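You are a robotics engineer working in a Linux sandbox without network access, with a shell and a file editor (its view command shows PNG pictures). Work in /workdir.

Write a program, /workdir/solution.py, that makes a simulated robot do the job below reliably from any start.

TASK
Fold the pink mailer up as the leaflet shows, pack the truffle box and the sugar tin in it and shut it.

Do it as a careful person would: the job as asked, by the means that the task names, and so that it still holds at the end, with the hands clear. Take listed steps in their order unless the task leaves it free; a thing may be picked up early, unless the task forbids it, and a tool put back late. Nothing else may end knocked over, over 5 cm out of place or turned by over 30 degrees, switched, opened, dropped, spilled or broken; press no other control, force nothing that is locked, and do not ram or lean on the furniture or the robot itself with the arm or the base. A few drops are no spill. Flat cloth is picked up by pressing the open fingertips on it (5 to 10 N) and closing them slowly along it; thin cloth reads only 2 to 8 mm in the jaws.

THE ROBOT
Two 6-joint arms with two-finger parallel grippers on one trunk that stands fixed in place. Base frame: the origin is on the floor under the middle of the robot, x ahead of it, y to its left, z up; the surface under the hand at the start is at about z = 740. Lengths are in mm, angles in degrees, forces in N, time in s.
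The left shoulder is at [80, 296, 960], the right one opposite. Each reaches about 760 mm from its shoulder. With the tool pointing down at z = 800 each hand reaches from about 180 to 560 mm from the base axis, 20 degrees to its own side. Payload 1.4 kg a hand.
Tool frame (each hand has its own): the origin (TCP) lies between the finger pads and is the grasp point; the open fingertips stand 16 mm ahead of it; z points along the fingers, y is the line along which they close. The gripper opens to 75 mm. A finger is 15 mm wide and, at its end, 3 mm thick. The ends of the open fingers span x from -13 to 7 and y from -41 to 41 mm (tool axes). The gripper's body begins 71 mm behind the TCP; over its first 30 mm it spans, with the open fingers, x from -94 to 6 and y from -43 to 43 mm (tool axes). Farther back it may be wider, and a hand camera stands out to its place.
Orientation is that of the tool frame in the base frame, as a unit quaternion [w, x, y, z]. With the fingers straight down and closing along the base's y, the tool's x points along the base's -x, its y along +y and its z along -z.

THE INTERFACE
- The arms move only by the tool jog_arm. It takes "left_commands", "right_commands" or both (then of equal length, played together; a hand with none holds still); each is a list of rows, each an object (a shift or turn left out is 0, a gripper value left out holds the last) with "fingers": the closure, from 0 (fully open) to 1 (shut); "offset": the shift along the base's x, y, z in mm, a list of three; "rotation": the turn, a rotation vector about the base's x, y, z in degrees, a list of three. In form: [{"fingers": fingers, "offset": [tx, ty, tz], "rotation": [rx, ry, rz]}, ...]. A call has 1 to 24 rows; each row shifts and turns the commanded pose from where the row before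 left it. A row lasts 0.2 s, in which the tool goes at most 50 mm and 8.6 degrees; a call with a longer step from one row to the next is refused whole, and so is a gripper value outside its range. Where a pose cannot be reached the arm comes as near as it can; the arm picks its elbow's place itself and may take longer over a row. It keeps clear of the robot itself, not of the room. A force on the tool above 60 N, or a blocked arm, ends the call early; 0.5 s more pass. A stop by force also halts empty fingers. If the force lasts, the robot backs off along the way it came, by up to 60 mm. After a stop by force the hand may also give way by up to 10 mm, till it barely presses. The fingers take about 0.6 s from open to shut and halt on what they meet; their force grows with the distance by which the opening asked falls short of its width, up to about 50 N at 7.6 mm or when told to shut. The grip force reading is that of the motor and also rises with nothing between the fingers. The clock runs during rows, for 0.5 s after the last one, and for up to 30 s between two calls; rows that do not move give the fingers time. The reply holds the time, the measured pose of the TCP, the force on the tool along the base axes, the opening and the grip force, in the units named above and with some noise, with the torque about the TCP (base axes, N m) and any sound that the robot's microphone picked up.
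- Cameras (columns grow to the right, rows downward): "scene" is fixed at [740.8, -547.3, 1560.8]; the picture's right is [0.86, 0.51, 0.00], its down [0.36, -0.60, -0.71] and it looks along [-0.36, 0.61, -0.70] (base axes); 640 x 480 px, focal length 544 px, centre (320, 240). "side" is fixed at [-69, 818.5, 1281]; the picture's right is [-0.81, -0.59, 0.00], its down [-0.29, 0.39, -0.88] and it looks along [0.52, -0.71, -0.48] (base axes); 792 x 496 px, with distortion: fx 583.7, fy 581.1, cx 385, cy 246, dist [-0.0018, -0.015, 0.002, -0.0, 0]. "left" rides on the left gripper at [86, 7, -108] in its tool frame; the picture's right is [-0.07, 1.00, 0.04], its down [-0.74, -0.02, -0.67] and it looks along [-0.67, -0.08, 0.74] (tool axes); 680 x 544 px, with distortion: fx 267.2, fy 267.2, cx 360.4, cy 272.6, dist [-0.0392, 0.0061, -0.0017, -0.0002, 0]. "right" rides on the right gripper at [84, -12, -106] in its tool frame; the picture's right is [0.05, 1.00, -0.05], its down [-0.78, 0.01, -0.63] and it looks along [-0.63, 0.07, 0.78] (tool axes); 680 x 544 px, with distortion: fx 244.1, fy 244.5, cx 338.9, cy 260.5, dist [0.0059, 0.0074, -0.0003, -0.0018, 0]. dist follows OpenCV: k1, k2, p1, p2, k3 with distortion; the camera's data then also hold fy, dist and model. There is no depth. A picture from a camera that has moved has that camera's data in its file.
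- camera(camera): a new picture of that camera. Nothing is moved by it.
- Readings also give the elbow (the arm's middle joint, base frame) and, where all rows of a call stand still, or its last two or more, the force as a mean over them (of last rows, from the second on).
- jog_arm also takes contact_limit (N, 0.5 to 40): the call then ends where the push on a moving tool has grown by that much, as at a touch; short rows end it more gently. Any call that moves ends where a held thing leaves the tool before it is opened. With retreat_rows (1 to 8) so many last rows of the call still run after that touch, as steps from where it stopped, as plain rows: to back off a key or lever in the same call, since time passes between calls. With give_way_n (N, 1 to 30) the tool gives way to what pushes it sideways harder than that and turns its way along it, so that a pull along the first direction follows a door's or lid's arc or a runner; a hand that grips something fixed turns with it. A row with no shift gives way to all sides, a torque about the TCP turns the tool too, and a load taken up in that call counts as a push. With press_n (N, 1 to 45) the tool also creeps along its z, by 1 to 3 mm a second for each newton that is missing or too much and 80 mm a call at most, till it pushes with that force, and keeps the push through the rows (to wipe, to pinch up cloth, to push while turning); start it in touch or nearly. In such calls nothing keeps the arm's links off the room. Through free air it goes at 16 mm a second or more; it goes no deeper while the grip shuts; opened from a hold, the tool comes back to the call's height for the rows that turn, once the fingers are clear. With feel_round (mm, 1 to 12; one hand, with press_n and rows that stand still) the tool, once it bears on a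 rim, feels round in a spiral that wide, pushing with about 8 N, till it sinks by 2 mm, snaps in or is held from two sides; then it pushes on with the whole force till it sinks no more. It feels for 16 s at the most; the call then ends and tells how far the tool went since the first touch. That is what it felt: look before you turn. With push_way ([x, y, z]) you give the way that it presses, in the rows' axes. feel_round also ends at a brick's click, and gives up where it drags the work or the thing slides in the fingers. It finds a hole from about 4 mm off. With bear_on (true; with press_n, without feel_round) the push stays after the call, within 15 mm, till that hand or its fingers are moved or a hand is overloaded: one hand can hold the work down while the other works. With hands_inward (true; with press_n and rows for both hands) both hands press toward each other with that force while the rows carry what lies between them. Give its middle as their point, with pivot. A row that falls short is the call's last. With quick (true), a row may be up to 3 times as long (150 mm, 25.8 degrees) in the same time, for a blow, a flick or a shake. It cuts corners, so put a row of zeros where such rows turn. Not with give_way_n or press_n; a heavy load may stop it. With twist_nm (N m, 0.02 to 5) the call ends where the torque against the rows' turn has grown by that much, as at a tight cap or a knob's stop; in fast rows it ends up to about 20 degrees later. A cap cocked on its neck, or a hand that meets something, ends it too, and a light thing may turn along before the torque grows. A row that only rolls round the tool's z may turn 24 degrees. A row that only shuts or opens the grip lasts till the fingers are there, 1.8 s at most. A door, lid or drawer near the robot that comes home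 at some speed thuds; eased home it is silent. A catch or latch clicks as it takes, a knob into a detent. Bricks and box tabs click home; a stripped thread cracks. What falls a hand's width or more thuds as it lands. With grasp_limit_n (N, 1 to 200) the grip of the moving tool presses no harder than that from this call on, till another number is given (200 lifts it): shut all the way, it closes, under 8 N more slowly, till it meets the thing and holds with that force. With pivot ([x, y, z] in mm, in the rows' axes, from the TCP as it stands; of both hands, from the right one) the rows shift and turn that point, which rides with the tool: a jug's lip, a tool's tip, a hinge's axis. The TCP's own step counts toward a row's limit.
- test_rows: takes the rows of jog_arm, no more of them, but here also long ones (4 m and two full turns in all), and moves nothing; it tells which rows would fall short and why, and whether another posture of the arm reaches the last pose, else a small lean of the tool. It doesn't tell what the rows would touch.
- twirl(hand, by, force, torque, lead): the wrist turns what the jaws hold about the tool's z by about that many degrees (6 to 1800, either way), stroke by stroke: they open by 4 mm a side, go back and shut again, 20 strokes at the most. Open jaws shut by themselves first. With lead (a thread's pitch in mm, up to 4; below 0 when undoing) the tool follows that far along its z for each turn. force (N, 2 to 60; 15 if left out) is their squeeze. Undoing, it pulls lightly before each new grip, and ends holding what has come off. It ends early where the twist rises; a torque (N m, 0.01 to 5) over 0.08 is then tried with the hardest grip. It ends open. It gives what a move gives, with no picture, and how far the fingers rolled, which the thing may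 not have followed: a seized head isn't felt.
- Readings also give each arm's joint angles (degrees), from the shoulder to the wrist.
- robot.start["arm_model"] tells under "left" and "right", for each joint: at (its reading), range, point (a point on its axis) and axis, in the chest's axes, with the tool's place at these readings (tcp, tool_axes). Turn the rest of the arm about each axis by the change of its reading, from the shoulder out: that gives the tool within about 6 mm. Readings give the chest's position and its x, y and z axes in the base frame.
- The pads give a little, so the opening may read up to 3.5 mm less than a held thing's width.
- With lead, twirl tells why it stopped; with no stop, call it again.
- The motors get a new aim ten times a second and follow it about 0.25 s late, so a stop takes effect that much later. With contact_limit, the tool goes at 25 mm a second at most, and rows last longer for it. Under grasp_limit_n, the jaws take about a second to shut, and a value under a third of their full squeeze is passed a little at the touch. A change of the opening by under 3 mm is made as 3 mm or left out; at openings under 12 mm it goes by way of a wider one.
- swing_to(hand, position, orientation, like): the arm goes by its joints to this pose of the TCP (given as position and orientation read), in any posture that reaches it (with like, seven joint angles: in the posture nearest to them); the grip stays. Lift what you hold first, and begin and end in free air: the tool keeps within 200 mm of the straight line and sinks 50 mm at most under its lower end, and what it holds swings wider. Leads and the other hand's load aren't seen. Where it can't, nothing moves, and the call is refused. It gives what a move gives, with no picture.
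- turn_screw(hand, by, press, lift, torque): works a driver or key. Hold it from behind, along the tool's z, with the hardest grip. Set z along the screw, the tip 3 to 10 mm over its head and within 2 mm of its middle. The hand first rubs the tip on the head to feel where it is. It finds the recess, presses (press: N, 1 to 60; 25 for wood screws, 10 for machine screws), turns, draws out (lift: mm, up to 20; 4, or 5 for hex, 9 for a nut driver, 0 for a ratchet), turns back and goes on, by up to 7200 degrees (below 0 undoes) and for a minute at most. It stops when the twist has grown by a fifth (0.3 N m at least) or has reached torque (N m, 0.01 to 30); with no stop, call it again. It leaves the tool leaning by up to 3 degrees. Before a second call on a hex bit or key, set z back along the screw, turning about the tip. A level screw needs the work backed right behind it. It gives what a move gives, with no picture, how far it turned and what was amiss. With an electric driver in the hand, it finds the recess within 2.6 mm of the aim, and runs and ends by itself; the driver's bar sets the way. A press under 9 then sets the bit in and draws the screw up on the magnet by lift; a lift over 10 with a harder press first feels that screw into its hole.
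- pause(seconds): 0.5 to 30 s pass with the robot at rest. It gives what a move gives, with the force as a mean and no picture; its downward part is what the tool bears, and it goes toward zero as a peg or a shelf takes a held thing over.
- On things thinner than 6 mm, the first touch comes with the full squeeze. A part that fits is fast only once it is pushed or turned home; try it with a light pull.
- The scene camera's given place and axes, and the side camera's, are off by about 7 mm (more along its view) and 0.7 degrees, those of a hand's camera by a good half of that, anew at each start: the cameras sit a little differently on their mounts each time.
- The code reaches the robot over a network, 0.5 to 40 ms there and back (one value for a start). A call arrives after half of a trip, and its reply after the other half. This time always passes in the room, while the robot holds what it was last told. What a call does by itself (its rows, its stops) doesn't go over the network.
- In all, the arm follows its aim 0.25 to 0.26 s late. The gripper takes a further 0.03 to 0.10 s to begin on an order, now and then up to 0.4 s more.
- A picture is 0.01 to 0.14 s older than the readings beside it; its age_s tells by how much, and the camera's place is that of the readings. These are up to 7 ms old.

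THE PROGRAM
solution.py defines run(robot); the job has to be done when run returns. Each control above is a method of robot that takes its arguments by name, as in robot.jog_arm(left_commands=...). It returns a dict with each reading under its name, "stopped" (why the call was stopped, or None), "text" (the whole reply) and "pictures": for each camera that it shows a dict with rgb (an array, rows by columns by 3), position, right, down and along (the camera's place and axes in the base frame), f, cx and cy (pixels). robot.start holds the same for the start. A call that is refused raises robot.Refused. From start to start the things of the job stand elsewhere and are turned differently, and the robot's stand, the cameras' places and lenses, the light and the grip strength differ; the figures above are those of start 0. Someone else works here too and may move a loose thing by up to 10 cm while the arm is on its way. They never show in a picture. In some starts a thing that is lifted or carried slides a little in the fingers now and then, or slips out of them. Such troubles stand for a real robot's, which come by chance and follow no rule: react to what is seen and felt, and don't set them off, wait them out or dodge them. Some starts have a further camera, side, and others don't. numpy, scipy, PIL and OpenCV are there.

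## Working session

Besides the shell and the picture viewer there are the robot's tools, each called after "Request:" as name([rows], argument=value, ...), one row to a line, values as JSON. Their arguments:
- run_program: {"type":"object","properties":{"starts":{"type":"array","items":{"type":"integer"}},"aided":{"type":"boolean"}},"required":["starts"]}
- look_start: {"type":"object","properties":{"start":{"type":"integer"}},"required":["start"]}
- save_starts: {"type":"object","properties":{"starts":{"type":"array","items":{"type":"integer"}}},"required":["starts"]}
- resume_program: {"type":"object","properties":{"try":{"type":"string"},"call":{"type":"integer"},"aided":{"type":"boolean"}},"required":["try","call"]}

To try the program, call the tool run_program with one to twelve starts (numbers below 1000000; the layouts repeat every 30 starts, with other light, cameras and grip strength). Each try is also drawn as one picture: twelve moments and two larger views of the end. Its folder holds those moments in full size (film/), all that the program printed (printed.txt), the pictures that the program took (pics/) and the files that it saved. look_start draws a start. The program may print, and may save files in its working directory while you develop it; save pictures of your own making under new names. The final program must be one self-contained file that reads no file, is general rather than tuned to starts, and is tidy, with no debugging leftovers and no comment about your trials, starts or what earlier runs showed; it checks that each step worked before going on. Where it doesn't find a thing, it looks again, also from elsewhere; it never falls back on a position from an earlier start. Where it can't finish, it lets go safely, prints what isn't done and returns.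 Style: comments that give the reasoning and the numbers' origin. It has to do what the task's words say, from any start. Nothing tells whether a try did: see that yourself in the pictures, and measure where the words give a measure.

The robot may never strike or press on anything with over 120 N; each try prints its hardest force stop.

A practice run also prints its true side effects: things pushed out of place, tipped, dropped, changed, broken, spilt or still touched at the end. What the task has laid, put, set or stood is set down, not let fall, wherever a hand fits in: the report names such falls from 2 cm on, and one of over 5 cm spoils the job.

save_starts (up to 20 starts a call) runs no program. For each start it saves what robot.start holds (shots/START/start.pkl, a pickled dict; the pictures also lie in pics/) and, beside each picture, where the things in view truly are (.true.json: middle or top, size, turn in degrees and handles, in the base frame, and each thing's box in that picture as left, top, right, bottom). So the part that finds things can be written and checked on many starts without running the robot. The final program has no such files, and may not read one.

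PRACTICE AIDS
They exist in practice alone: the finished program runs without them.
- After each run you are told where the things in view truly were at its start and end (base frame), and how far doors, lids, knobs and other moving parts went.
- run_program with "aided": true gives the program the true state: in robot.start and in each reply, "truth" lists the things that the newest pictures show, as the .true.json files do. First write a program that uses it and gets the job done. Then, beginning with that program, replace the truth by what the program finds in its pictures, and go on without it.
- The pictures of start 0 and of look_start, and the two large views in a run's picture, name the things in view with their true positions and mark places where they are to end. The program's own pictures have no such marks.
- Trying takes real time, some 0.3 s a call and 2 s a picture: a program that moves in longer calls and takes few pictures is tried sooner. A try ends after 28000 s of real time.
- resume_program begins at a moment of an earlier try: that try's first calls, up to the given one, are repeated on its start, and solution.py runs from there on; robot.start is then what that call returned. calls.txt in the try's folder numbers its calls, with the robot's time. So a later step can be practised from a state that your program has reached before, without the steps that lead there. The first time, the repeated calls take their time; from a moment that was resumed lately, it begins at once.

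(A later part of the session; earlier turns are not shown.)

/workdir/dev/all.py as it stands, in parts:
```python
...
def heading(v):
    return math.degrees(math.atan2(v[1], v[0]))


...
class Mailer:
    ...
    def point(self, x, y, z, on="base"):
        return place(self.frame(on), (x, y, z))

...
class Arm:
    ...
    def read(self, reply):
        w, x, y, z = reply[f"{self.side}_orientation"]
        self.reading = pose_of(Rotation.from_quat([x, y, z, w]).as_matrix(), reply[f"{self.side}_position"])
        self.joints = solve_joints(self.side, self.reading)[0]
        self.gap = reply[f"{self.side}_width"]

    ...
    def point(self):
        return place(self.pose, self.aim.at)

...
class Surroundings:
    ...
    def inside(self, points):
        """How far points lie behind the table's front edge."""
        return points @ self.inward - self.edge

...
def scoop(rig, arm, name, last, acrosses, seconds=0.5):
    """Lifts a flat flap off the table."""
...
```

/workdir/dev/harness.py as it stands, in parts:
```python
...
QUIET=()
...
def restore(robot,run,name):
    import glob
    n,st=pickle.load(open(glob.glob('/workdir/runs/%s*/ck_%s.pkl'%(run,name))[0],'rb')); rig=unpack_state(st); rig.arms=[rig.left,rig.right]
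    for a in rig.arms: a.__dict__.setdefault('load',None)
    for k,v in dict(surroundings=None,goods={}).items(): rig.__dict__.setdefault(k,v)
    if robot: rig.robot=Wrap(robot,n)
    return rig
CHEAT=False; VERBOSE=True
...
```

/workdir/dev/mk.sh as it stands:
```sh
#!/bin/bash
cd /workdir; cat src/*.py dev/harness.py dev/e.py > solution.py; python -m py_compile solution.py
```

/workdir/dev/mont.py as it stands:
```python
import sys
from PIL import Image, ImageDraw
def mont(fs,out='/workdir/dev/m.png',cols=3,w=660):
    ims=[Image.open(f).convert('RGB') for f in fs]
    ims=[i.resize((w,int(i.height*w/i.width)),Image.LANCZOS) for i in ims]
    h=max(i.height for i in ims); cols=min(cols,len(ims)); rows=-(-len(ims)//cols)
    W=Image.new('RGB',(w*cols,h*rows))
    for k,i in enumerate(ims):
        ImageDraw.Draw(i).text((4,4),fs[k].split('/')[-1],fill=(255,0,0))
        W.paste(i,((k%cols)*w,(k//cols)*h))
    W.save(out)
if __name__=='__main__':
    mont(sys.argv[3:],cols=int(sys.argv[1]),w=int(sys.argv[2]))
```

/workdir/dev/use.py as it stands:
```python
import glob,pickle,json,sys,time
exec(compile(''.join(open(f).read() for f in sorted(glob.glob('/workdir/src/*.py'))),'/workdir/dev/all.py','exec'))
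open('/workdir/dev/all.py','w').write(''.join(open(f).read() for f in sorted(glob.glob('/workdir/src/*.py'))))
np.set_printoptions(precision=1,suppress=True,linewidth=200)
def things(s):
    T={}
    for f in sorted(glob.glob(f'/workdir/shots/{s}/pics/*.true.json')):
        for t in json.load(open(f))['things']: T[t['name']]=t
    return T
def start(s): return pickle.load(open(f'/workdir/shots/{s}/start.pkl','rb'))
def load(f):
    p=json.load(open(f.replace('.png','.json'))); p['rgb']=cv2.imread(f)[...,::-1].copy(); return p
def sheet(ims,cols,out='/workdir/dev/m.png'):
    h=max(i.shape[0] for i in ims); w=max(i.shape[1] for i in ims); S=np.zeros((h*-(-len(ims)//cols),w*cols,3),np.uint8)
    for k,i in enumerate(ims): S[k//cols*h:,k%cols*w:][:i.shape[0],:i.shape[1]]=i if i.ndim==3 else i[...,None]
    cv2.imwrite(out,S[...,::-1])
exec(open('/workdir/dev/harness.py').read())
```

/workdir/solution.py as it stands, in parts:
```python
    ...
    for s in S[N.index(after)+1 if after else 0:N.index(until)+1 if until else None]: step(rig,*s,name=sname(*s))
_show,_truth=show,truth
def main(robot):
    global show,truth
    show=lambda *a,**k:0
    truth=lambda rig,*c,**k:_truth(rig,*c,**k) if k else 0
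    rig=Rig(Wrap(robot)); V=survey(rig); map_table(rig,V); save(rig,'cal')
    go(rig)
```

Request:
run_program(starts=[4,5,13,19], aided=true)

```text
start 4: the program crashed; ended at 619 s after 346 calls; force stops 0; side effects: gift left back ear is still touched; picture: runs/088_start4/film.png
truly, at the start (base frame, mm): pink mailer middle [333.0, 15.0, 734.0], turned -102.0 degrees; truffle box middle [288.0, 256.0, 743.0], turned -140.0 degrees; pink mailer inside top [337.0, 14.0, 735.0], turned -102.0 degrees; sugar tin middle [386.0, -351.0, 742.0], turned -141.0 degrees; pink mailer left outer wall middle [360.0, 140.0, 734.0], turned to -0.0 degrees (shut 90.0, open 0.0); pink mailer left wall top middle [367.0, 176.0, 734.0], turned to -0.0 degrees (shut 90.0, open 0.0); pink mailer left inner wall middle [375.0, 211.0, 734.0], turned to -0.0 degrees (shut 90.0, open 0.0); pink mailer left back ear middle [446.0, 110.0, 734.0], turned to 0.0 degrees (shut 90.0, open 0.0); pink mailer left front ear middle [268.0, 148.0, 734.0], turned to -0.0 degrees (shut 90.0, open 0.0); pink mailer right outer wall middle [306.0, -109.0, 734.0], turned to -0.0 degrees (shut 90.0, open 0.0); pink mailer right wall top middle [299.0, -145.0, 734.0], turned to 0.0 degrees (shut 90.0, open 0.0); pink mailer right inner wall middle [291.0, -180.0, 734.0], turned to 0.0 degrees (shut 90.0, open 0.0); pink mailer right back ear middle [398.0, -117.0, 734.0], turned to 0.0 degrees (shut 90.0, open 0.0); pink mailer back wall middle [424.0, -4.0, 734.0], turned to -0.0 degrees (shut 90.0, open 0.0); pink mailer right front ear middle [220.0, -79.0, 734.0], turned to -0.0 degrees (shut 90.0, open 0.0); pink mailer front wall middle [243.0, 35.0, 734.0], turned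 to 0.0 degrees (shut 90.0, open 0.0)
truly, at the end (base frame, mm): pink mailer middle [348.0, 2.0, 734.0], turned -90.0 degrees; truffle box middle [417.0, 325.0, 743.0], turned -170.0 degrees; pink mailer inside top [352.0, 2.0, 735.0], turned -90.0 degrees; sugar tin middle [386.0, -351.0, 742.0], turned -141.0 degrees; pink mailer left back ear middle [389.0, 93.0, 771.0], turned to 89.3 degrees (shut 90.0, open 0.0); pink mailer left outer wall middle [347.0, 118.0, 759.0], turned to 49.4 degrees (shut 90.0, open 0.0); pink mailer left wall top middle [347.0, 141.0, 787.0], turned to 3.0 degrees (shut 90.0, open 0.0); pink mailer left front ear middle [316.0, 93.0, 765.0], turned to 88.1 degrees (shut 90.0, open 0.0); pink mailer left inner wall middle [347.0, 150.0, 822.0], turned to 26.5 degrees (shut 90.0, open 0.0); pink mailer left lid wing middle [437.0, 110.0, 855.0], turned to 0.6 degrees (shut 90.0, open 0.0); pink mailer back wall middle [415.0, 3.0, 766.0], turned to 75.6 degrees (shut 90.0, open 0.0); pink mailer front wall middle [290.0, 2.0, 767.0], turned to 91.6 degrees (shut 90.0, open 0.0); pink mailer lid middle [438.0, 3.0, 854.0], turned to -0.1 degrees (shut 90.0, open 0.0); pink mailer right back ear middle [390.0, -88.0, 771.0], turned to 88.5 degrees (shut 90.0, open 0.0); pink mailer right front ear middle [317.0, -88.0, 765.0], turned to 88.6 degrees (shut 90.0, open 0.0); pink mailer tuck flap middle [460.0, 3.0, 939.0], turned to -0.0 degrees (shut 90.0, open 0.0)
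truly, parts that move: pink mailer left outer wall turns from 90 (shut) to 0 (open) degrees: -0 at the start, -0 to 90.4 on the way, 49.4 at the end; pink mailer left wall top turns from 90 (shut) to 0 (open) degrees: -0 at the start, -0 to 15.7 on the way, 3 at the end; pink mailer left inner wall turns from 90 (shut) to 0 (open) degrees: -0 at the start, -0 to 52.5 on the way, 26.5 at the end; pink mailer left back ear turns from 90 (shut) to 0 (open) degrees: 0 at the start, 0 to 153 on the way, 89.3 at the end; pink mailer left front ear turns from 90 (shut) to 0 (open) degrees: -0 at the start, -77.7 to 149.8 on the way, 88.1 at the end; pink mailer right outer wall turns from 90 (shut) to 0 (open) degrees: -0 at the start, -0.6 to 88.4 on the way, 47.9 at the end; pink mailer right wall top turns from 90 (shut) to 0 (open) degrees: 0 at the start, -0.1 to 15.6 on the way, 3.9 at the end; pink mailer right inner wall turns from 90 (shut) to 0 (open) degrees: 0 at the start, 0 to 50.2 on the way, 26.8 at the end
 [-13.1   4.   -8.9]
   drag [-130.  -35.] [130. -35.] 3 [-10.9   2.8  -7.7]
   drag [-130.  -35.] [130. -35.] 3 [-8.8  2.3 -6.6]
   drag [-130.  -35.] [130. -35.] 3 [-8.1  1.8 -6.4]
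   drag [-130.  -35.] [130. -35.] 3 [-7.4  1.4 -5.9]
   drag [-130.  -35.] [130. -35.] 3 [-6.7  0.8 -5.3]
   drag [-130.  -35.] [130. -35.] 3 [-5.8  0.7 -4.9]
   drag [-130.  -35.] [117. -35.] 2 [-6.   0.8 -4.2]
  #106 TRUE  [349, 5, 734] -93  
== crease_front_wall_r    room 0
   ('0', '0 r own [ 66  28 117  23  -1 -22]') [-45.  33.] [ 6.  -2.2 -7.7]
   room 3
   ('0', '3 r own [ 59  16 132   8   7 -28]') [-70.  33.] [ 6.1 -1.9 -7.7]
  #135 TRUE  [351, 4, 734] -92  fw=95 lfe=-44 rfe=-44
== crease_back_ear_l   #163 TRUE  [351, 4, 734] -92  fw=95 lbe=89 rfe=-44
== crease_back_ear_r   #191 TRUE  [351, 4, 734] -92  fw=95 lfe=-44 lbe=89 rfe=-44 rbe=89
== recentre    drag [-130.  -35.] [117. -35.] 2 [-2.5 -0.3 -2.9]
   drag [-130.  -35.] [117. -35.] 2 [-2.5 -0.1 -2.6]
   drag [-130.  -35.] [117. -35.] 2 [-2.3 -1.2 -2.4]
   drag [-130.  -35.] [117. -35.] 2 [-2.2 -0.1 -2. ]
   drag [-130.  -35.] [117. -35.] 2 [-2.5  0.2 -2.1]
   drag [-130.  -35.] [117. -35.] 2 [-2.2 -0.7 -2. ]
   drag [-130.  -35.] [117. -35.] 2 [-2.  -0.6 -2.1]
   drag [-130.  -35.] [117. -35.] 2 [-2.   0.2 -1.9]
  #232 TRUE  [352, 4, 734] -91  fw=95 lfe=-44 lbe=89 rfe=-44 rbe=89
== crease_front_ear_l   #248 TRUE  [351, 5, 734] -91  fw=92 lfe=88 lbe=89 rfe=-44 rbe=89
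== crease_front_ear_r    room 3
   ('14', '3 r rbe f(-82,-58)') [-130.   -0.] [ 5.2  3.8 -7.7]
  #263 TRUE  [350, 3, 734] -91  fw=92 lfe=88 lbe=89 rfe=89 rbe=88
== crease_side_l   #278 TRUE  [350, 3, 734] -91  fw=92 lfe=88 lbe=89 lwt=2 liw=27 rfe=89 rbe=88
== crease_side_r   #294 TRUE  [350, 3, 734] -91  fw=92 lfe=88 lbe=89 lwt=2 liw=27 rfe=89 rbe=88 rwt=3 riw=26
== raise_side_l   #312 TRUE  [351, 3, 734] -91  fw=92 lfe=88 lbe=89 low=50 lwt=3 liw=26 rfe=89 rbe=88 rwt=3 riw=26
== raise_side_r   #330 TRUE  [351, 3, 734] -91  fw=92 lfe=88 lbe=89 low=50 lwt=3 liw=26 rfe=89 rbe=88 row=48 rwt=4 riw=27
== raise_back_wall_l   #345 left hand out of reach, approached as far as the arm can: row 9 (row 9: the arm would meet the robot's body; short by 6.0 mm and 2.0 degrees)
   out of reach [-0.3, 0.6, 14.9] [-0.6, 0.6, -1.2]
  #346 TRUE  [348, 2, 734] -90  fw=92 bw=76 lfe=88 lbe=89 low=49 lwt=3 liw=26 rfe=89 rbe=88 row=48 rwt=4
FAIL Trouble('a move ended early: out of reach') [('go', 2128), ('step', 2051), ('raise_back_wall', 1461), ('move', 759), ('follow', 753)]

start 5: the program crashed; ended at 125 s after 64 calls; force stops 0; side effects: gift truffles was dropped, not set down; truffle box was let fall 5 cm into its place; picture: runs/088_start5/film.png
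truly, at the start (base frame, mm): pink mailer middle [503.0, -62.0, 736.0], turned 65.0 degrees; truffle box middle [437.0, 260.0, 746.0], turned -16.0 degrees; pink mailer inside top [500.0, -60.0, 738.0], turned 65.0 degrees; sugar tin middle [369.0, -367.0, 744.0], turned 86.0 degrees; pink mailer right lid wing middle [380.0, 112.0, 736.0], turned to 0.0 degrees (shut 90.0, open 0.0); pink mailer tuck flap middle [257.0, 51.0, 736.0], turned to -0.0 degrees (shut 90.0, open 0.0); pink mailer lid middle [336.0, 15.0, 736.0], turned to -0.0 degrees (shut 90.0, open 0.0); pink mailer right back ear middle [469.0, 82.0, 736.0], turned to -0.0 degrees (shut 90.0, open 0.0); pink mailer back wall middle [419.0, -23.0, 736.0], turned to -0.0 degrees (shut 90.0, open 0.0); pink mailer left lid wing middle [291.0, -83.0, 736.0], turned to 0.0 degrees (shut 90.0, open 0.0); pink mailer left inner wall middle [420.0, -244.0, 736.0], turned to 0.0 degrees (shut 90.0, open 0.0); pink mailer left back ear middle [372.0, -129.0, 736.0], turned to 0.0 degrees (shut 90.0, open 0.0); pink mailer left wall top middle [435.0, -211.0, 736.0], turned to 0.0 degrees (shut 90.0, open 0.0); pink mailer left outer wall middle [450.0, -177.0, 736.0], turned to -0.0 degrees (shut 90.0, open 0.0); copper post middle [367.0, 340.0, 766.0], turned 24.0 degrees; pink mailer right outer wall middle [556.0, 54.0, 736.0], turned to -0.0 degrees (shut 90.0, open 0.0)
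truly, at the end (base frame, mm): pink mailer middle [504.0, -62.0, 736.0], turned 65.0 degrees; truffle box middle [511.0, 260.0, 746.0], turned -17.0 degrees; pink mailer inside top [500.0, -60.0, 738.0], turned 65.0 degrees; sugar tin middle [369.0, -367.0, 744.0], turned 86.0 degrees; pink mailer right inner wall middle [587.0, 120.0, 736.0], turned to -0.0 degrees (shut 90.0, open 0.0); copper post middle [367.0, 340.0, 766.0], turned 24.0 degrees; pink mailer right wall top middle [572.0, 87.0, 736.0], turned to -0.0 degrees (shut 90.0, open 0.0); pink mailer right back ear middle [469.0, 82.0, 736.0], turned to 0.0 degrees (shut 90.0, open 0.0); pink mailer right outer wall middle [557.0, 54.0, 736.0], turned to 0.0 degrees (shut 90.0, open 0.0); pink mailer right lid wing middle [381.0, 112.0, 736.0], turned to 0.0 degrees (shut 90.0, open 0.0); copper post middle [404.0, 447.0, 766.0], turned -56.0 degrees; napkin holder middle [579.0, 490.0, 750.0], turned -77.0 degrees; pink mailer left inner wall middle [421.0, -244.0, 736.0], turned to -0.0 degrees (shut 90.0, open 0.0); copper post middle [359.0, 445.0, 766.0], turned -48.0 degrees; pink mailer left wall top middle [436.0, -211.0, 736.0], turned to -0.0 degrees (shut 90.0, open 0.0); pink mailer right front ear middle [635.0, 6.0, 736.0], turned to 0.0 degrees (shut 90.0, open 0.0)
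truly, parts that move: pink mailer right lid wing turns from 90 (shut) to 0 (open) degrees: 0 at the start, 0 to 0 on the way, 0 at the end; pink mailer tuck flap turns from 90 (shut) to 0 (open) degrees: -0 at the start, -0 to -0 on the way, -0 at the end; pink mailer lid turns from 90 (shut) to 0 (open) degrees: -0 at the start, -0 to -0 on the way, 0 at the end; pink mailer right back ear turns from 90 (shut) to 0 (open) degrees: -0 at the start, -0 to -0 on the way, 0 at the end; pink mailer back wall turns from 90 (shut) to 0 (open) degrees: -0 at the start, -0 to -0 on the way, -0 at the end; pink mailer left lid wing turns from 90 (shut) to 0 (open) degrees: 0 at the start, 0 to 0 on the way, 0 at the end; pink mailer left inner wall turns from 90 (shut) to 0 (open) degrees: 0 at the start, 0 to 0 on the way, -0 at the end; pink mailer left back ear turns from 90 (shut) to 0 (open) degrees: 0 at the start, 0 to 0 on the way, 0 at the end
Calibrated on 18 pictures to 1.1 mm.
== settle_blank    route [(array([410.,   0.]), -90)]
   truffle box [445.1 254.6 743.2] [444.  253.8 743.4] [100.1  43.9  21. ]
   width 43.9
   load [1.2 1.1 8.7] [ 0.7 -0.3 10.6] 0.007237972216005488
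   stopped in row 8 (left hand): the held thing left the tool; the commanded pose is now the measured one [1.0, 0.0, -0.2] [-0.8, 0.6, -0.1]
  #64 TRUE  [504, -62, 736] 65  
FAIL Trouble('a move ended early: stopped in row 8 (left hand): the held thing left the tool; the commanded pose is now the measured one') [('go', 2128), ('step', 2051), ('settle_blank', 1883), ('set_aside', 1686), ('bring', 838), ('travel', 828), ('move', 759), ('follow', 753)]

start 13: the program ran to its end; ended at 849 s after 441 calls; force stops 0; side effects: gift lid is still touched; picture: runs/088_start13/film.png
truly, at the start (base frame, mm): pink mailer middle [412.0, 200.0, 737.0], turned -68.0 degrees; truffle box middle [496.0, 504.0, 747.0], turned 157.0 degrees; pink mailer inside top [416.0, 202.0, 738.0], turned -68.0 degrees; sugar tin middle [649.0, -118.0, 744.0], turned -13.0 degrees; copper post middle [240.0, 666.0, 766.0], turned -37.0 degrees; copper post middle [281.0, 595.0, 766.0], turned -32.0 degrees; battery middle [482.0, -380.0, 750.0], turned -73.0 degrees; battery rest middle [501.0, -375.0, 743.0], turned -73.0 degrees; copper post middle [249.0, 780.0, 766.0], turned 69.0 degrees; battery middle [520.0, -369.0, 750.0], turned -73.0 degrees; copper post middle [179.0, 807.0, 766.0], turned -10.0 degrees; marquee heart middle [599.0, -525.0, 748.0], turned -87.0 degrees; napkin holder middle [435.0, 789.0, 750.0], turned -75.0 degrees; pink mailer left inner wall middle [336.0, 385.0, 737.0], turned to -0.0 degrees (shut 90.0, open 0.0); white globe middle [663.0, -269.0, 760.0], turned 14.0 degrees; white globe middle [649.0, -212.0, 760.0], turned 14.0 degrees
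truly, at the end (base frame, mm): pink mailer middle [432.0, 6.0, 737.0], turned -89.0 degrees; truffle box middle [465.0, 3.0, 750.0], turned 91.0 degrees; pink mailer inside top [436.0, 6.0, 738.0], turned -89.0 degrees; sugar tin middle [415.0, -11.0, 747.0], turned 36.0 degrees; pink mailer left wall top middle [430.0, 96.0, 804.0], turned to 92.8 degrees (shut 90.0, open 0.0); pink mailer left lid wing middle [426.0, 85.0, 809.0], turned to 96.7 degrees (shut 90.0, open 0.0); pink mailer tuck flap middle [360.0, 5.0, 848.0], turned to 43.4 degrees (shut 90.0, open 0.0); pink mailer left outer wall middle [430.0, 100.0, 771.0], turned to 89.6 degrees (shut 90.0, open 0.0); pink mailer left front ear middle [398.0, 96.0, 769.0], turned to 89.5 degrees (shut 90.0, open 0.0); pink mailer left inner wall middle [430.0, 92.0, 771.0], turned to 86.6 degrees (shut 90.0, open 0.0); pink mailer left back ear middle [463.0, 97.0, 769.0], turned to 89.7 degrees (shut 90.0, open 0.0); pink mailer right lid wing middle [429.0, -75.0, 808.0], turned to 93.2 degrees (shut 90.0, open 0.0); pink mailer lid middle [440.0, 6.0, 830.0], turned to 62.1 degrees (shut 90.0, open 0.0); pink mailer right wall top middle [434.0, -84.0, 805.0], turned to 79.4 degrees (shut 90.0, open 0.0); pink mailer front wall middle [374.0, 5.0, 770.0], turned to 90.8 degrees (shut 90.0, open 0.0); pink mailer right front ear middle [402.0, -85.0, 769.0], turned to 89.5 degrees (shut 90.0, open 0.0)
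truly, parts that move: pink mailer left inner wall turns from 90 (shut) to 0 (open) degrees: -0 at the start, -0 to 128.2 on the way, 86.6 at the end; pink mailer left wall top turns from 90 (shut) to 0 (open) degrees: -0 at the start, -0 to 94.2 on the way, 92.8 at the end; pink mailer left outer wall turns from 90 (shut) to 0 (open) degrees: -0 at the start, -0 to 90.5 on the way, 89.6 at the end; pink mailer left front ear turns from 90 (shut) to 0 (open) degrees: -0 at the start, -78.9 to 149.8 on the way, 89.5 at the end; pink mailer left back ear turns from 90 (shut) to 0 (open) degrees: 0 at the start, 0 to 159 on the way, 89.7 at the end; pink mailer front wall turns from 90 (shut) to 0 (open) degrees: 0 at the start, 0 to 161.5 on the way, 90.8 at the end; pink mailer back wall turns from 90 (shut) to 0 (open) degrees: -0 at the start, -0 to 90.8 on the way, 90.8 at the end; pink mailer left lid wing turns from 90 (shut) to 0 (open) degrees: 0 at the start, -0.3 to 164.2 on the way, 96.7 at the end
=124
== latch_side_r   #315 heard: click, click
  #318 TRUE  [419, 2, 738] -88 1 fw=87 bw=81 lfe=88 lbe=89 low=49 lwt=3 liw=32 rfe=90 rbe=90 row=90 rwt=81 riw=98
== let_go_l   #320 TRUE  [421, 2, 737] -89  fw=87 bw=81 lfe=88 lbe=89 low=49 lwt=3 liw=32 rfe=90 rbe=90 row=90 rwt=81 riw=98
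== roll_side_l    room 3
   ('0', '-4 r riw f(5,14); -3 r row f(-4,-48); -3 r rwt f(-4,-48)') [ 94.8 -34. ] [-0.   6.4 -7.7]
  #328 TRUE  [421, 1, 737] -89  fw=88 bw=86 lfe=90 lbe=90 low=90 lwt=46 liw=128 rfe=90 rbe=90 row=90 rwt=81 riw=99
== latch_side_l   #332 heard: click, click
  #335 TRUE  [422, 1, 737] -89  fw=88 bw=89 lfe=90 lbe=90 low=90 lwt=93 liw=86 rfe=90 rbe=90 row=90 rwt=81 riw=99
== let_go_r   #337 TRUE  [422, 1, 737] -89  fw=88 bw=89 lfe=90 lbe=90 low=90 lwt=93 liw=86 rfe=90 rbe=90 row=90 rwt=80 riw=99
== pack_box    truffle box [500.9 506.2 750.7] [501.4 507.9 750.8] [106.1  46.5  22.2]
   width 46.4
   room 0
   ('0', '0 r rwt f(5,14); 3 r row f(5,14); 4 r riw f(5,14)') [ 91. -22.] [-8.5 -0.  -5.3]
   travel l -3 ends 53 35 at 16/43 27 l own [ 6 12 97 74  0  7]
   load [-0.5  0.7  6.2] [-1.4 -4.1  1.3] 0.049599318166310594
  #358 TRUE  [432, 6, 737] -90  fw=89 bw=89 lfe=90 lwt=93 liw=86 rfe=90 rbe=90 row=90 rwt=80 riw=100
== pack_tin    sugar tin [ 530.1 -277.9  742.3] [ 522.6 -273.7  749. ] [51.5 51.5 18.6]
   width 53.3
   room 2
   ('0', '2 l lwt f(5,14); 3 l low f(5,14); 6 l liw f(5,14)') [-91. -22.] [ 7.3 -0.  -6.8]
   load [ 2.   1.4 10.3] [ 2.  -0.  10.3] 0.05
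  #379 TRUE  [432, 6, 737] -90  fw=89 lfe=90 lbe=90 low=90 lwt=93 liw=86 rfe=90 row=90 rwt=80 riw=100
== crease_wing_r    room 2
   ('0', '2 l lwt f(5,14); 3 l low f(5,14); 6 l liw f(5,14)') [-91. -22.] [ 7.3  0.  -6.8]
  #395 TRUE  [433, 6, 737] -90  l=-1 lfe=90 lbe=90 low=90 lwt=93 liw=86 rfe=90 row=90 rwt=80 riw=100 rlw=93
== crease_wing_l    room 0
   ('0', '0 r rwt f(5,14); 3 r row f(5,14); 4 r riw f(5,14)') [ 91. -30.] [-8.5 -0.  -5.3]
  #411 TRUE  [432, 7, 737] -89  fw=89 l=-1 lfe=90 lwt=93 llw=97 rfe=90 rbe=90 row=90 rwt=80 riw=100 rlw=93
== crease_tuck_r    room 1
   ('0', '1 l lwt f(5,14); 3 l low f(5,14); 6 l liw f(5,14)') [-91. -30.] [ 7.9 -0.  -6.2]
  #427 TRUE  [432, 6, 737] -89  fw=90 bw=91 l=2 tf=43 lfe=90 lbe=90 low=90 lwt=93 liw=86 llw=97 rwt=80 rlw=93
== close_lid_r    room -0
   ('25', '-0 r fw f(4,9); 1 l lwt f(5,14); 3 l low f(5,14)') [-91. -22.] [ 8.5  0.  -5.3]
  #441 TRUE  [432, 6, 737] -89  fw=91 l=62 tf=43 lfe=90 lbe=90 low=90 lwt=93 liw=87 llw=97 rfe=90 rwt=79 rlw=93

start 19: the program crashed; ended at 300 s after 164 calls; force stops 0; side effects: none; picture: runs/088_start19/film.png
truly, at the start (base frame, mm): pink mailer middle [466.0, -66.0, 741.0], turned -134.0 degrees; truffle box middle [491.0, 223.0, 750.0], turned 176.0 degrees; pink mailer inside top [469.0, -69.0, 742.0], turned -134.0 degrees; sugar tin middle [421.0, -323.0, 749.0], turned 88.0 degrees; battery middle [258.0, -553.0, 755.0], turned -112.0 degrees; battery middle [297.0, -569.0, 755.0], turned -112.0 degrees; battery rest middle [277.0, -561.0, 747.0], turned -112.0 degrees; white globe middle [396.0, -531.0, 766.0], turned 18.0 degrees; pink mailer front wall middle [399.0, -2.0, 741.0], turned to 0.0 degrees (shut 90.0, open 0.0); pink mailer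 right front ear middle [320.0, -86.0, 741.0], turned to -0.0 degrees (shut 90.0, open 0.0); white globe middle [416.0, -590.0, 766.0], turned 18.0 degrees; white globe middle [455.0, -512.0, 766.0], turned 18.0 degrees; globe holder middle [436.0, -551.0, 745.0], turned -72.0 degrees; pink mailer left front ear middle [481.0, 81.0, 741.0], turned to -0.0 degrees (shut 90.0, open 0.0); white globe middle [475.0, -571.0, 766.0], turned 18.0 degrees; pink mailer right outer wall middle [378.0, -157.0, 741.0], turned to -0.0 degrees (shut 90.0, open 0.0)
truly, at the end (base frame, mm): pink mailer middle [431.0, 6.0, 741.0], turned -86.0 degrees; truffle box middle [612.0, 253.0, 750.0], turned -154.0 degrees; pink mailer inside top [435.0, 6.0, 743.0], turned -86.0 degrees; sugar tin middle [421.0, -323.0, 749.0], turned 88.0 degrees; pink mailer left back ear middle [516.0, 102.0, 767.0], turned to 89.8 degrees (shut 90.0, open 0.0); pink mailer right back ear middle [527.0, -77.0, 767.0], turned to 92.2 degrees (shut 90.0, open 0.0); pink mailer back wall middle [523.0, 12.0, 741.0], turned to -0.0 degrees (shut 90.0, open 0.0); pink mailer left outer wall middle [423.0, 133.0, 741.0], turned to 0.0 degrees (shut 90.0, open 0.0); pink mailer left wall top middle [420.0, 170.0, 741.0], turned to 0.1 degrees (shut 90.0, open 0.0); pink mailer right outer wall middle [438.0, -121.0, 741.0], turned to 0.0 degrees (shut 90.0, open 0.0); pink mailer right lid wing middle [621.0, -89.0, 741.0], turned to 0.0 degrees (shut 90.0, open 0.0); pink mailer front wall middle [339.0, 0.0, 744.0], turned to 4.5 degrees (shut 90.0, open 0.0); pink mailer left front ear middle [332.0, 117.0, 744.0], turned to 0.0 degrees (shut 90.0, open 0.0); pink mailer lid middle [614.0, 18.0, 741.0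], turned to 0.0 degrees (shut 90.0, open 0.0); pink mailer right wall top middle [441.0, -157.0, 741.0], turned to -0.0 degrees (shut 90.0, open 0.0); pink mailer left inner wall middle [418.0, 206.0, 741.0], turned to -0.0 degrees (shut 90.0, open 0.0)
truly, parts that move: pink mailer front wall turns from 90 (shut) to 0 (open) degrees: 0 at the start, 0 to 4.5 on the way, 4.5 at the end; pink mailer right front ear turns from 90 (shut) to 0 (open) degrees: -0 at the start, -0 to -0 on the way, 0 at the end; pink mailer left front ear turns from 90 (shut) to 0 (open) degrees: -0 at the start, -0 to -0 on the way, 0 at the end; pink mailer right outer wall turns from 90 (shut) to 0 (open) degrees: -0 at the start, -0 to -0 on the way, 0 at the end; pink mailer right inner wall turns from 90 (shut) to 0 (open) degrees: 0 at the start, 0 to 0 on the way, -0 at the end; pink mailer right wall top turns from 90 (shut) to 0 (open) degrees: 0 at the start, 0 to 0 on the way, -0 at the end; pink mailer right back ear turns from 90 (shut) to 0 (open) degrees: 0 at the start, 0 to 157.9 on the way, 92.2 at the end; pink mailer right lid wing turns from 90 (shut) to 0 (open) degrees: 0 at the start, 0 to 0 on the way, 0 at the end
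Calibrated on 18 pictures to 1.1 mm.
== settle_blank    route [(array([418.,   0.]), -90)]
   truffle box [493.6 211.7 749.3] [491.2 211.1 749.4] [102.5  44.9  21.5]
   width 45.1
   load [-1.9 -0.8  7.4] [-2.9  0.  10.2] 0.007166835703236709
   room 11
   drag [-130.  -35.] [117.  82.] 11 [ 5.6 -4.  -4. ]
   drag [-130.  -35.] [117. -87.] 2 [ 1.5 -1.9 -0.8]
  #79 TRUE  [424, 8, 741] -90  
== crease_front_wall_r   #106 TRUE  [430, 7, 741] -86  fw=4
== crease_back_ear_l   #134 TRUE  [430, 7, 741] -86  lbe=90
== crease_back_ear_r   #162 TRUE  [431, 6, 741] -86  fw=4 lbe=90 rbe=92
== recentre   #163 TRUE  [431, 6, 741] -86  fw=4 lbe=90 rbe=92
== crease_front_ear_l    room -inf
  #164 TRUE  [431, 6, 741] -86  fw=4 lbe=90 rbe=92
FAIL Trouble('the hands find no room') [('go', 2128), ('step', 2051), ('crease_front_ear', 1423), ('turn_flap', 1409), ('set_up', 1197), ('choose', 1121)]
```

```bash
cd /workdir/runs; head -12 088_start4/printed.txt; cat 088_start4/cks.txt | head -3; head -32 088_start13/printed.txt | cut -c1-200; cat 088_start13/cks.txt | tr '\n' ';'; cat 088_start19/cks.txt | tr '\n' ';'; cat 088_start19/notes.txt; cd ../dev; python mont.py 2 640 ../runs/088_start4/p106_scene.jpg ../runs/088_start13/p427_scene.jpg ../runs/088_start13/p441_scene.jpg ../runs/088_start19/p106_scene.jpg
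```

```text
   travel r -3 ends 21 34 at 0/16 22 r own [30 17 84 77  0 30]
Calibrated on 18 pictures to 1.1 mm.
== settle_blank    route [(array([342.,   0.]), -90)]
   truffle box [281.9 254.2 743.5] [282.8 252.3 743.5] [94.6 41.4 19.8]
   width 41.4
   load [ 1.8 -1.2  9.3] [ 0.6  0.2 11.9] 0.009662840091851818
   drag [-130.  -35.] [130. -22.] 4 [-13.1   4.   -8.9]
   drag [-130.  -35.] [130. -35.] 3 [-10.9   2.8  -7.7]
   drag [-130.  -35.] [130. -35.] 3 [-8.8  2.3 -6.6]
   drag [-130.  -35.] [130. -35.] 3 [-8.1  1.8 -6.4]
   drag [-130.  -35.] [130. -35.] 3 [-7.4  1.4 -5.9]
   drag [-130.  -35.] [130. -35.] 3 [-6.7  0.8 -5.3]
cal 56 99
settle_blank 106 172
crease_front_wall_r 135 226
Calibrated on 17 pictures to 1.8 mm.
== settle_blank    route [(array([426.,   0.]), -90)]
   room -0
   sugar tin [ 659.7 -112.5  749.3] [ 660.  -114.6  749.8] [56.2 56.2 20.4]
   width 53.3
   load [5.5 0.6 9.9] [4.7 0.7 8.6] 0.01858380133353724
   drag [-130.   30.] [117. -35.] 14 [ 9.4 35.1  5.7]
   drag [-130.  -35.] [117. -35.] 6 [ 4.3 27.1  5. ]
   drag [-130.  -35.] [117. -35.] 4 [ 3.8 15.9  3.7]
   drag [-130.  -35.] [117. -35.] 3 [ 3.  12.   2.8]
   drag [-130.  -35.] [117. -35.] 2 [2.7 9.6 2.4]
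   drag [-130.  -35.] [117. -35.] 2 [1.4 5.4 1.7]
  #97 TRUE  [416, 3, 737] -89  
== crease_front_wall_r   #125 TRUE  [417, 2, 737] -88  fw=95 lfe=-44 rfe=-44
== crease_back_ear_l   #153 TRUE  [418, 2, 737] -88  fw=95 lbe=93 rfe=-44
== crease_back_ear_r   #181 TRUE  [418, 2, 737] -88  fw=95 lfe=-44 lbe=93 rbe=94
== recentre   #182 TRUE  [418, 2, 737] -88  fw=95 lfe=-44 lbe=93 rbe=94
== crease_front_ear_l   #197 TRUE  [418, 3, 737] -88  fw=92 lfe=88 lbe=93 rfe=-44 rbe=94
== crease_front_ear_r   #212 TRUE  [416, 3, 737] -88  fw=92 lfe=88 lbe=93 rfe=88 rbe=94
== crease_side_l   #228 TRUE  [417, 3, 737] -88  fw=92 lfe=88 lbe=93 lwt=2 liw=32 rfe=88 rbe=94
== crease_side_r   #244 TRUE  [417, 3, 737] -88  fw=92 lfe=88 lbe=93 lwt=2 rfe=88 rbe=94 rwt=2 riw=32
== raise_side_l   #262 TRUE  [418, 3, 737] -89  fw=92 lfe=88 lbe=93 low=50 lwt=3 liw=32 rfe=88 rbe=94 rwt=2 riw=32
== raise_side_r   #280 TRUE  [419, 2, 737] -88  fw=92 lfe=88 lbe=93 low=50 lwt=3 liw=32 rfe=88 rbe=94 row=49 rwt=3 riw=33
== raise_back_wall_l   #297 TRUE  [419, 2, 737] -88  fw=92 bw=80 lfe=88 lbe=89 low=50 lwt=3 liw=32 rfe=88 rbe=94 row=49 rwt=3
== slide_tray_l   #299 TRUE  [419, 2, 737] -88  fw=92 bw=80 lfe=88 lbe=89 low=50 lwt=3 liw=32 rfe=88 rbe=94 row=49 rwt=3
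== plumb_front_wall_r   #305 TRUE  [419, 3, 737] -88  fw=87 bw=80 lfe=88 lbe=89 low=50 lwt=3 liw=32 rfe=88 row=49 rwt=3 riw=33
== roll_side_r    room 3
   ('0', '-5 l lbe f(2,-4)') [-82.8  22.6] [ 0.3  6.3 -7.7]
  #311 TRUE  [419, 2, 737] -88  fw=87 bw=81 lfe=88 lbe=89 low=50 lwt=3 liw=32 rfe=90 rbe=90 row=90 rwt=55 riw=124
== latch_side_r   #315 heard: click, click
  #318 TRUE  [419, 2, 738] -88 1 fw=87 bw=81 lfe=88 lbe=89 low=49 lwt=3 liw=32 rfe=90 rbe=90 row=90 rwt=81 riw=98
== let_go_l   #320 TRUE  [421, 2, 737] -89  fw=87 bw=81 lfe=88 lbe=89 low=49 lwt=3 liw=32 rfe=90 rbe=90 row=90 rwt=81 riw=98
cal 56 106;settle_blank 97 173;crease_front_wall_r 125 226;crease_back_ear_l 153 274;crease_back_ear_r 181 326;recentre 182 326;crease_front_ear_l 197 361;crease_front_ear_r 212 395;crease_side_l 228 426;crease_side_r 244 456;raise_side_l 262 491;raise_side_r 280 526;raise_back_wall_l 297 564;slide_tray_l 299 565;plumb_front_wall_r 305 576;roll_side_r 311 591;latch_side_r 318 603;let_go_l 320 605;roll_side_l 328 622;latch_side_l 335 633;let_go_r 337 636;pack_box 358 677;pack_tin 379 715;crease_wing_r 395 750;crease_wing_l 411 784;crease_tuck_r 427 818;close_lid_r 441 849;cal 58 110;settle_blank 79 153;crease_front_wall_r 106 203;crease_back_ear_l 134 251;crease_back_ear_r 162 300;recentre 163 300;{'name': 'front wall', 'last': 45, 'across': 26, 'pitch': 16} [-45.  33.] [ 6.1 -1.9 -7.7]
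{'name': 'front wall', 'last': 154, 'across': 50, 'pitch': 20, 'tilt': 12} [-70.  33.] [ 6.1 -1.9 -7.7]
{'name': 'left back ear', 'last': 50, 'across': 85, 'pitch': 0} [-20.  85.] [-5.5  3.4 -7.7]
{'name': 'left back ear', 'last': 148, 'across': 85, 'pitch': 20, 'tilt': 12} [45. 85.] [-6.1  2.  -7.7]
{'name': 'right back ear', 'last': 50, 'across': 85, 'pitch': 8} [-20.  85.] [ 4.6  0.9 -8.8]
{'name': 'right back ear', 'last': 148, 'across': 85, 'pitch': 20, 'tilt': 12} [-45.  40.] [ 4.   2.4 -8.8]
```

View /workdir/dev/m.png

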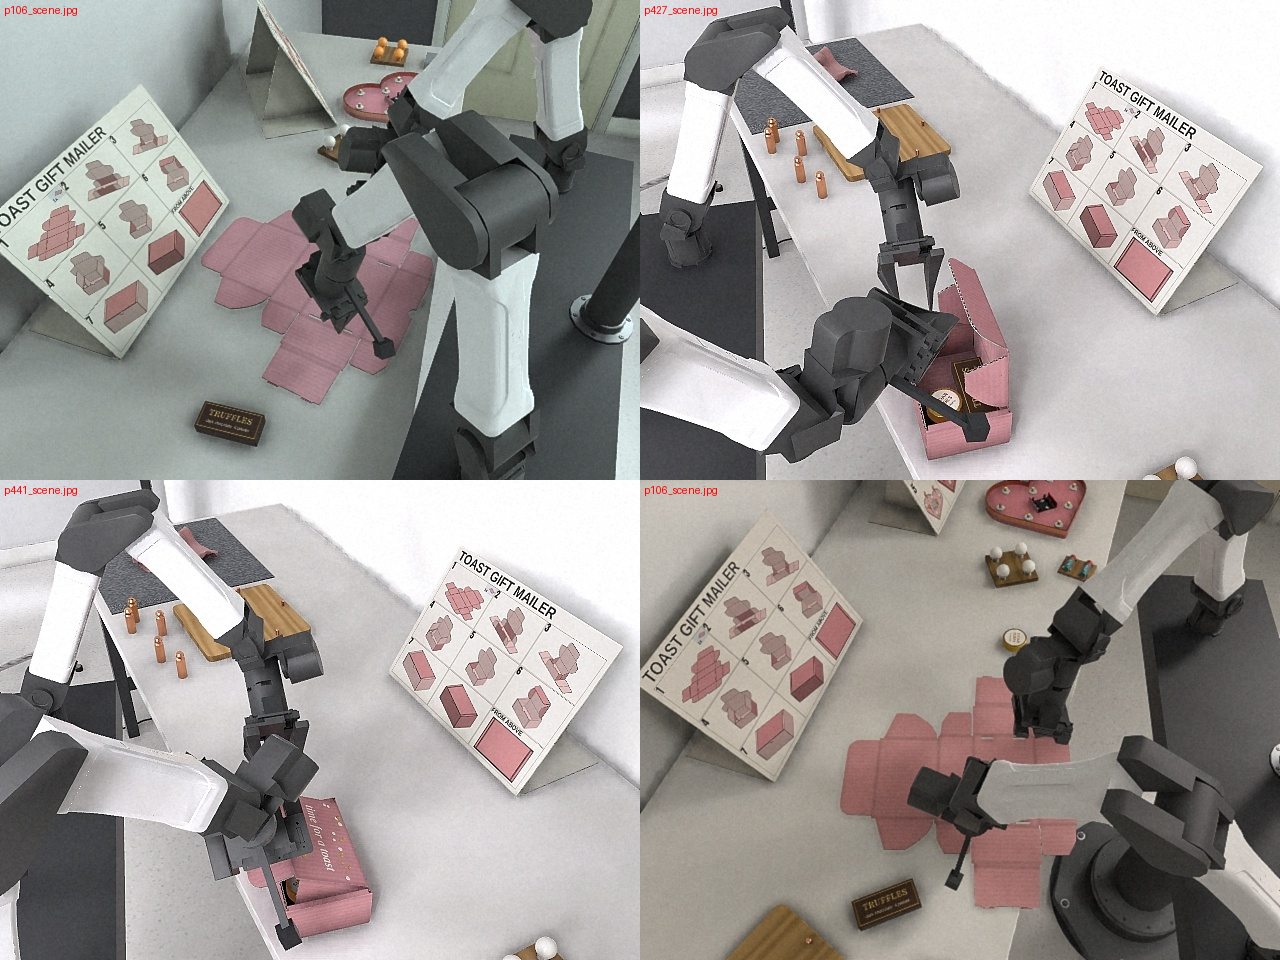

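```bash
cd /workdir/dev
cp e.py seq.py; python - <<'EOF'
s=open('seq.py').read(); open('seq.py','w').write(s[:s.index('_show,_truth')]+'''_show,_truth=show,truth
def quiet():
    global show,truth
    show=lambda *a,**k:0
    truth=lambda rig,*c,**k:_truth(rig,*c,**k) if k else 0
''')
EOF
sed -i 's#dev/harness.py dev/e.py#dev/harness.py dev/seq.py dev/e.py#' mk.sh; echo "exec(open('/workdir/dev/seq.py').read())" >> use.py
cat > e.py <<'EOF'
CHUNK=2; QUIET=('lfe','rfe')
def main(robot):
    rig=restore(robot,'088_start19','settle_blank'); L,R=rig.arms
    print(rig.surroundings.inside(rig.mailer.point(26,-125,0)))
    scoop(rig,R,'front wall',45,[26,50]); show(rig,L); truth(rig)
EOF
./mk.sh
```

```text
(no output)
```

Request:
resume_program(try="088_start19", call=79, aided=true)

```text
start 19: the program ran to its end; ended at 183 s after 27 calls; force stops 0; side effects: none; picture: runs/089_start19/film.png
truly, at the start (base frame, mm): pink mailer middle [485.0, -52.0, 741.0], turned -122.0 degrees; truffle box middle [491.0, 223.0, 751.0], turned 176.0 degrees; pink mailer inside top [488.0, -54.0, 742.0], turned -122.0 degrees; sugar tin middle [465.0, -319.0, 749.0], turned 62.0 degrees; battery middle [258.0, -553.0, 755.0], turned -112.0 degrees; battery middle [297.0, -569.0, 755.0], turned -112.0 degrees; battery rest middle [277.0, -561.0, 747.0], turned -112.0 degrees; white globe middle [397.0, -532.0, 765.0], turned 18.0 degrees; pink mailer front wall middle [407.0, -4.0, 741.0], turned to 0.0 degrees (shut 90.0, open 0.0); white globe middle [416.0, -590.0, 765.0], turned 18.0 degrees; pink mailer right front ear middle [346.0, -103.0, 741.0], turned to -0.0 degrees (shut 90.0, open 0.0); white globe middle [455.0, -512.0, 765.0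], turned 18.0 degrees; pink mailer left front ear middle [469.0, 95.0, 741.0], turned to -0.0 degrees (shut 90.0, open 0.0); globe holder middle [436.0, -551.0, 745.0], turned -72.0 degrees; white globe middle [474.0, -570.0, 765.0], turned 18.0 degrees; pink mailer right outer wall middle [418.0, -160.0, 741.0], turned to -0.0 degrees (shut 90.0, open 0.0)
truly, at the end (base frame, mm): pink mailer middle [433.0, 32.0, 741.0], turned -79.0 degrees; truffle box middle [612.0, 262.0, 751.0], turned -154.0 degrees; pink mailer inside top [437.0, 32.0, 743.0], turned -79.0 degrees; sugar tin middle [465.0, -319.0, 749.0], turned 62.0 degrees; pink mailer front wall middle [343.0, 15.0, 741.0], turned to 0.0 degrees (shut 90.0, open 0.0); pink mailer back wall middle [524.0, 49.0, 741.0], turned to -0.0 degrees (shut 90.0, open 0.0); pink mailer left outer wall middle [410.0, 156.0, 741.0], turned to 0.0 degrees (shut 90.0, open 0.0); pink mailer left back ear middle [502.0, 163.0, 741.0], turned to 0.0 degrees (shut 90.0, open 0.0); pink mailer right front ear middle [365.0, -99.0, 741.0], turned to 0.0 degrees (shut 90.0, open 0.0); pink mailer left wall top middle [403.0, 193.0, 741.0], turned to 0.1 degrees (shut 90.0, open 0.0); pink mailer left front ear middle [322.0, 129.0, 741.0], turned to 0.0 degrees (shut 90.0, open 0.0); pink mailer lid middle [614.0, 65.0, 741.0], turned to 0.0 degrees (shut 90.0, open 0.0); pink mailer right outer wall middle [457.0, -93.0, 741.0], turned to 0.0 degrees (shut 90.0, open 0.0); pink mailer right back ear middle [544.0, -66.0, 741.0], turned to 0.0 degrees (shut 90.0, open 0.0); pink mailer left inner wall middle [397.0, 228.0, 741.0], turned to -0.0 degrees (shut 90.0, open 0.0); pink mailer left lid wing middle [595.0, 171.0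, 741.0], turned to 0.0 degrees (shut 90.0, open 0.0)
truly, parts that move: pink mailer front wall turns from 90 (shut) to 0 (open) degrees: 0 at the start, 0 to 0 on the way, 0 at the end; pink mailer right front ear turns from 90 (shut) to 0 (open) degrees: -0 at the start, -0 to -0 on the way, 0 at the end; pink mailer left front ear turns from 90 (shut) to 0 (open) degrees: -0 at the start, -0 to -0 on the way, 0 at the end; pink mailer right outer wall turns from 90 (shut) to 0 (open) degrees: -0 at the start, -0 to -0 on the way, 0 at the end; pink mailer right inner wall turns from 90 (shut) to 0 (open) degrees: 0 at the start, 0 to 0 on the way, -0 at the end; pink mailer right wall top turns from 90 (shut) to 0 (open) degrees: 0 at the start, 0 to 0.2 on the way, 0.2 at the end; pink mailer right back ear turns from 90 (shut) to 0 (open) degrees: 0 at the start, 0 to 0 on the way, 0 at the end; pink mailer left outer wall turns from 90 (shut) to 0 (open) degrees: -0 at the start, -0 to -0 on the way, 0 at the end
-30.891784051087654
  #86  r [ 17.4 -70.    7.5] err [-8.6 55.5 10.4] push [-0.8  5.  -0.4] w 35.3
  #87  r [ 20.3 -71.2  10.4] err [-5.7 49.2  7.5] push [-1.4  5.4  3. ] w 35.3
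  #88 TRUE  [433, 32, 741] -79  
  #89  r [ 22.1 -71.   11.9] err [-3.9 48.8  3.3] push [-1.1  5.1  5.6] w 35.3
  #90 TRUE  [433, 32, 741] -79  
  #91  r [ 24.4 -70.3  18.2] err [-1.6 46.7 -1.7] push [-0.5  4.7  6.1] w 35.3
  #92 TRUE  [433, 32, 741] -79  
  #93  r [ 19.  -38.3  44.1] err [-7.  74.  13.6] push [-0.3  1.9  2.2] w 36.1
  #94 TRUE  [433, 32, 741] -79  
  #95  r [ 13.3 -22.9  57.1] err [-12.7  83.   17. ] push [ 0.1 -0.2  0.5] w 36.1
  #96 TRUE  [433, 32, 741] -79  
  #97  r [ 16.1 -24.8  59.4] err [-9.9 77.3 14.8] push [-0.1  0.  -0.2] w 36.1
  #98 TRUE  [433, 32, 741] -79  
  #98  r [ 16.1 -24.8  59.4] err [-9.9 77.3 14.8] push [-0.1  0.  -0.2] w 36.1
  #99 TRUE  [433, 32, 741] -79  
  #100  r [ 16.1 -24.7  59.3] err [-9.9 77.4 14.8] push [-0.1  0.  -0.3] w 36.1
  #101 TRUE  [433, 32, 741] -79  
  #106  l [-49.1  33.3  25.4] err [-5.5  1.1 -1.1] push [ 0.3 -0.7 -1.9] w 70.0
  #106 TRUE  [433, 32, 741] -79
```

```bash
cd /workdir/dev; python - <<'EOF'
from use import *
T=things(19); print(T['pink mailer'],T['sugar tin'])
for r in ('086_start19','088_start19'):
    rig=restore(None,r,'cal'); print(rig.mailer.middle,heading(rig.mailer.axes[:,0]))
EOF
ls ../runs/089_start19 ../runs/089_start19/pics | head -30 | tr '\n' ' '; head -3 ../runs/089_start19/calls.txt
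```

```text
{'name': 'pink mailer', 'centre': [485.0, -52.0, 741.0], 'size': [186.0, 118.0, 3.0], 'yaw': -122.0, 'tilt': 0, 'foot_top_z': [739.0, 742.0], 'box': [324, 298, 482, 359]} {'name': 'sugar tin', 'centre': [465.0, -319.0, 749.0], 'size': [50.0, 50.0, 20.0], 'yaw': 62.0, 'tilt': 0, 'foot_top_z': [739.0, 759.0], 'box': [449, 256, 479, 276]}
[480.2 -63.3 740.2] -122.91535741302197
[460.6 -76.7 740.2] -135.13632635479271
../runs/089_start19: calls.txt film film.png look083.pkl look106.pkl notes.txt p088_right.jpg p090_right.jpg p092_right.jpg p094_right.jpg p096_right.jpg p098_right.jpg p099_right.jpg p101_right.jpg pics printed.txt solution.py texts.txt  ../runs/089_start19/pics: 102_scene.json 102_scene.png 106_right.json 106_right.png 107_left.json 107_left.png 112_right.json 112_right.png 115_right.json 1 3.7 s jog_arm
2 6.0 s jog_arm
3 10.2 s jog_arm
```

```bash
cd /workdir/dev; python mont.py 3 420 ../shots/19/pics/000_scene.png ../runs/088_start19/pics/000_scene.png ../runs/086_start19/pics/000_scene.png $(ls ../runs/088_start19/film/* | head -2) $(ls ../runs/089_start19/film/* | head -1)
```

```text
(no output)
```

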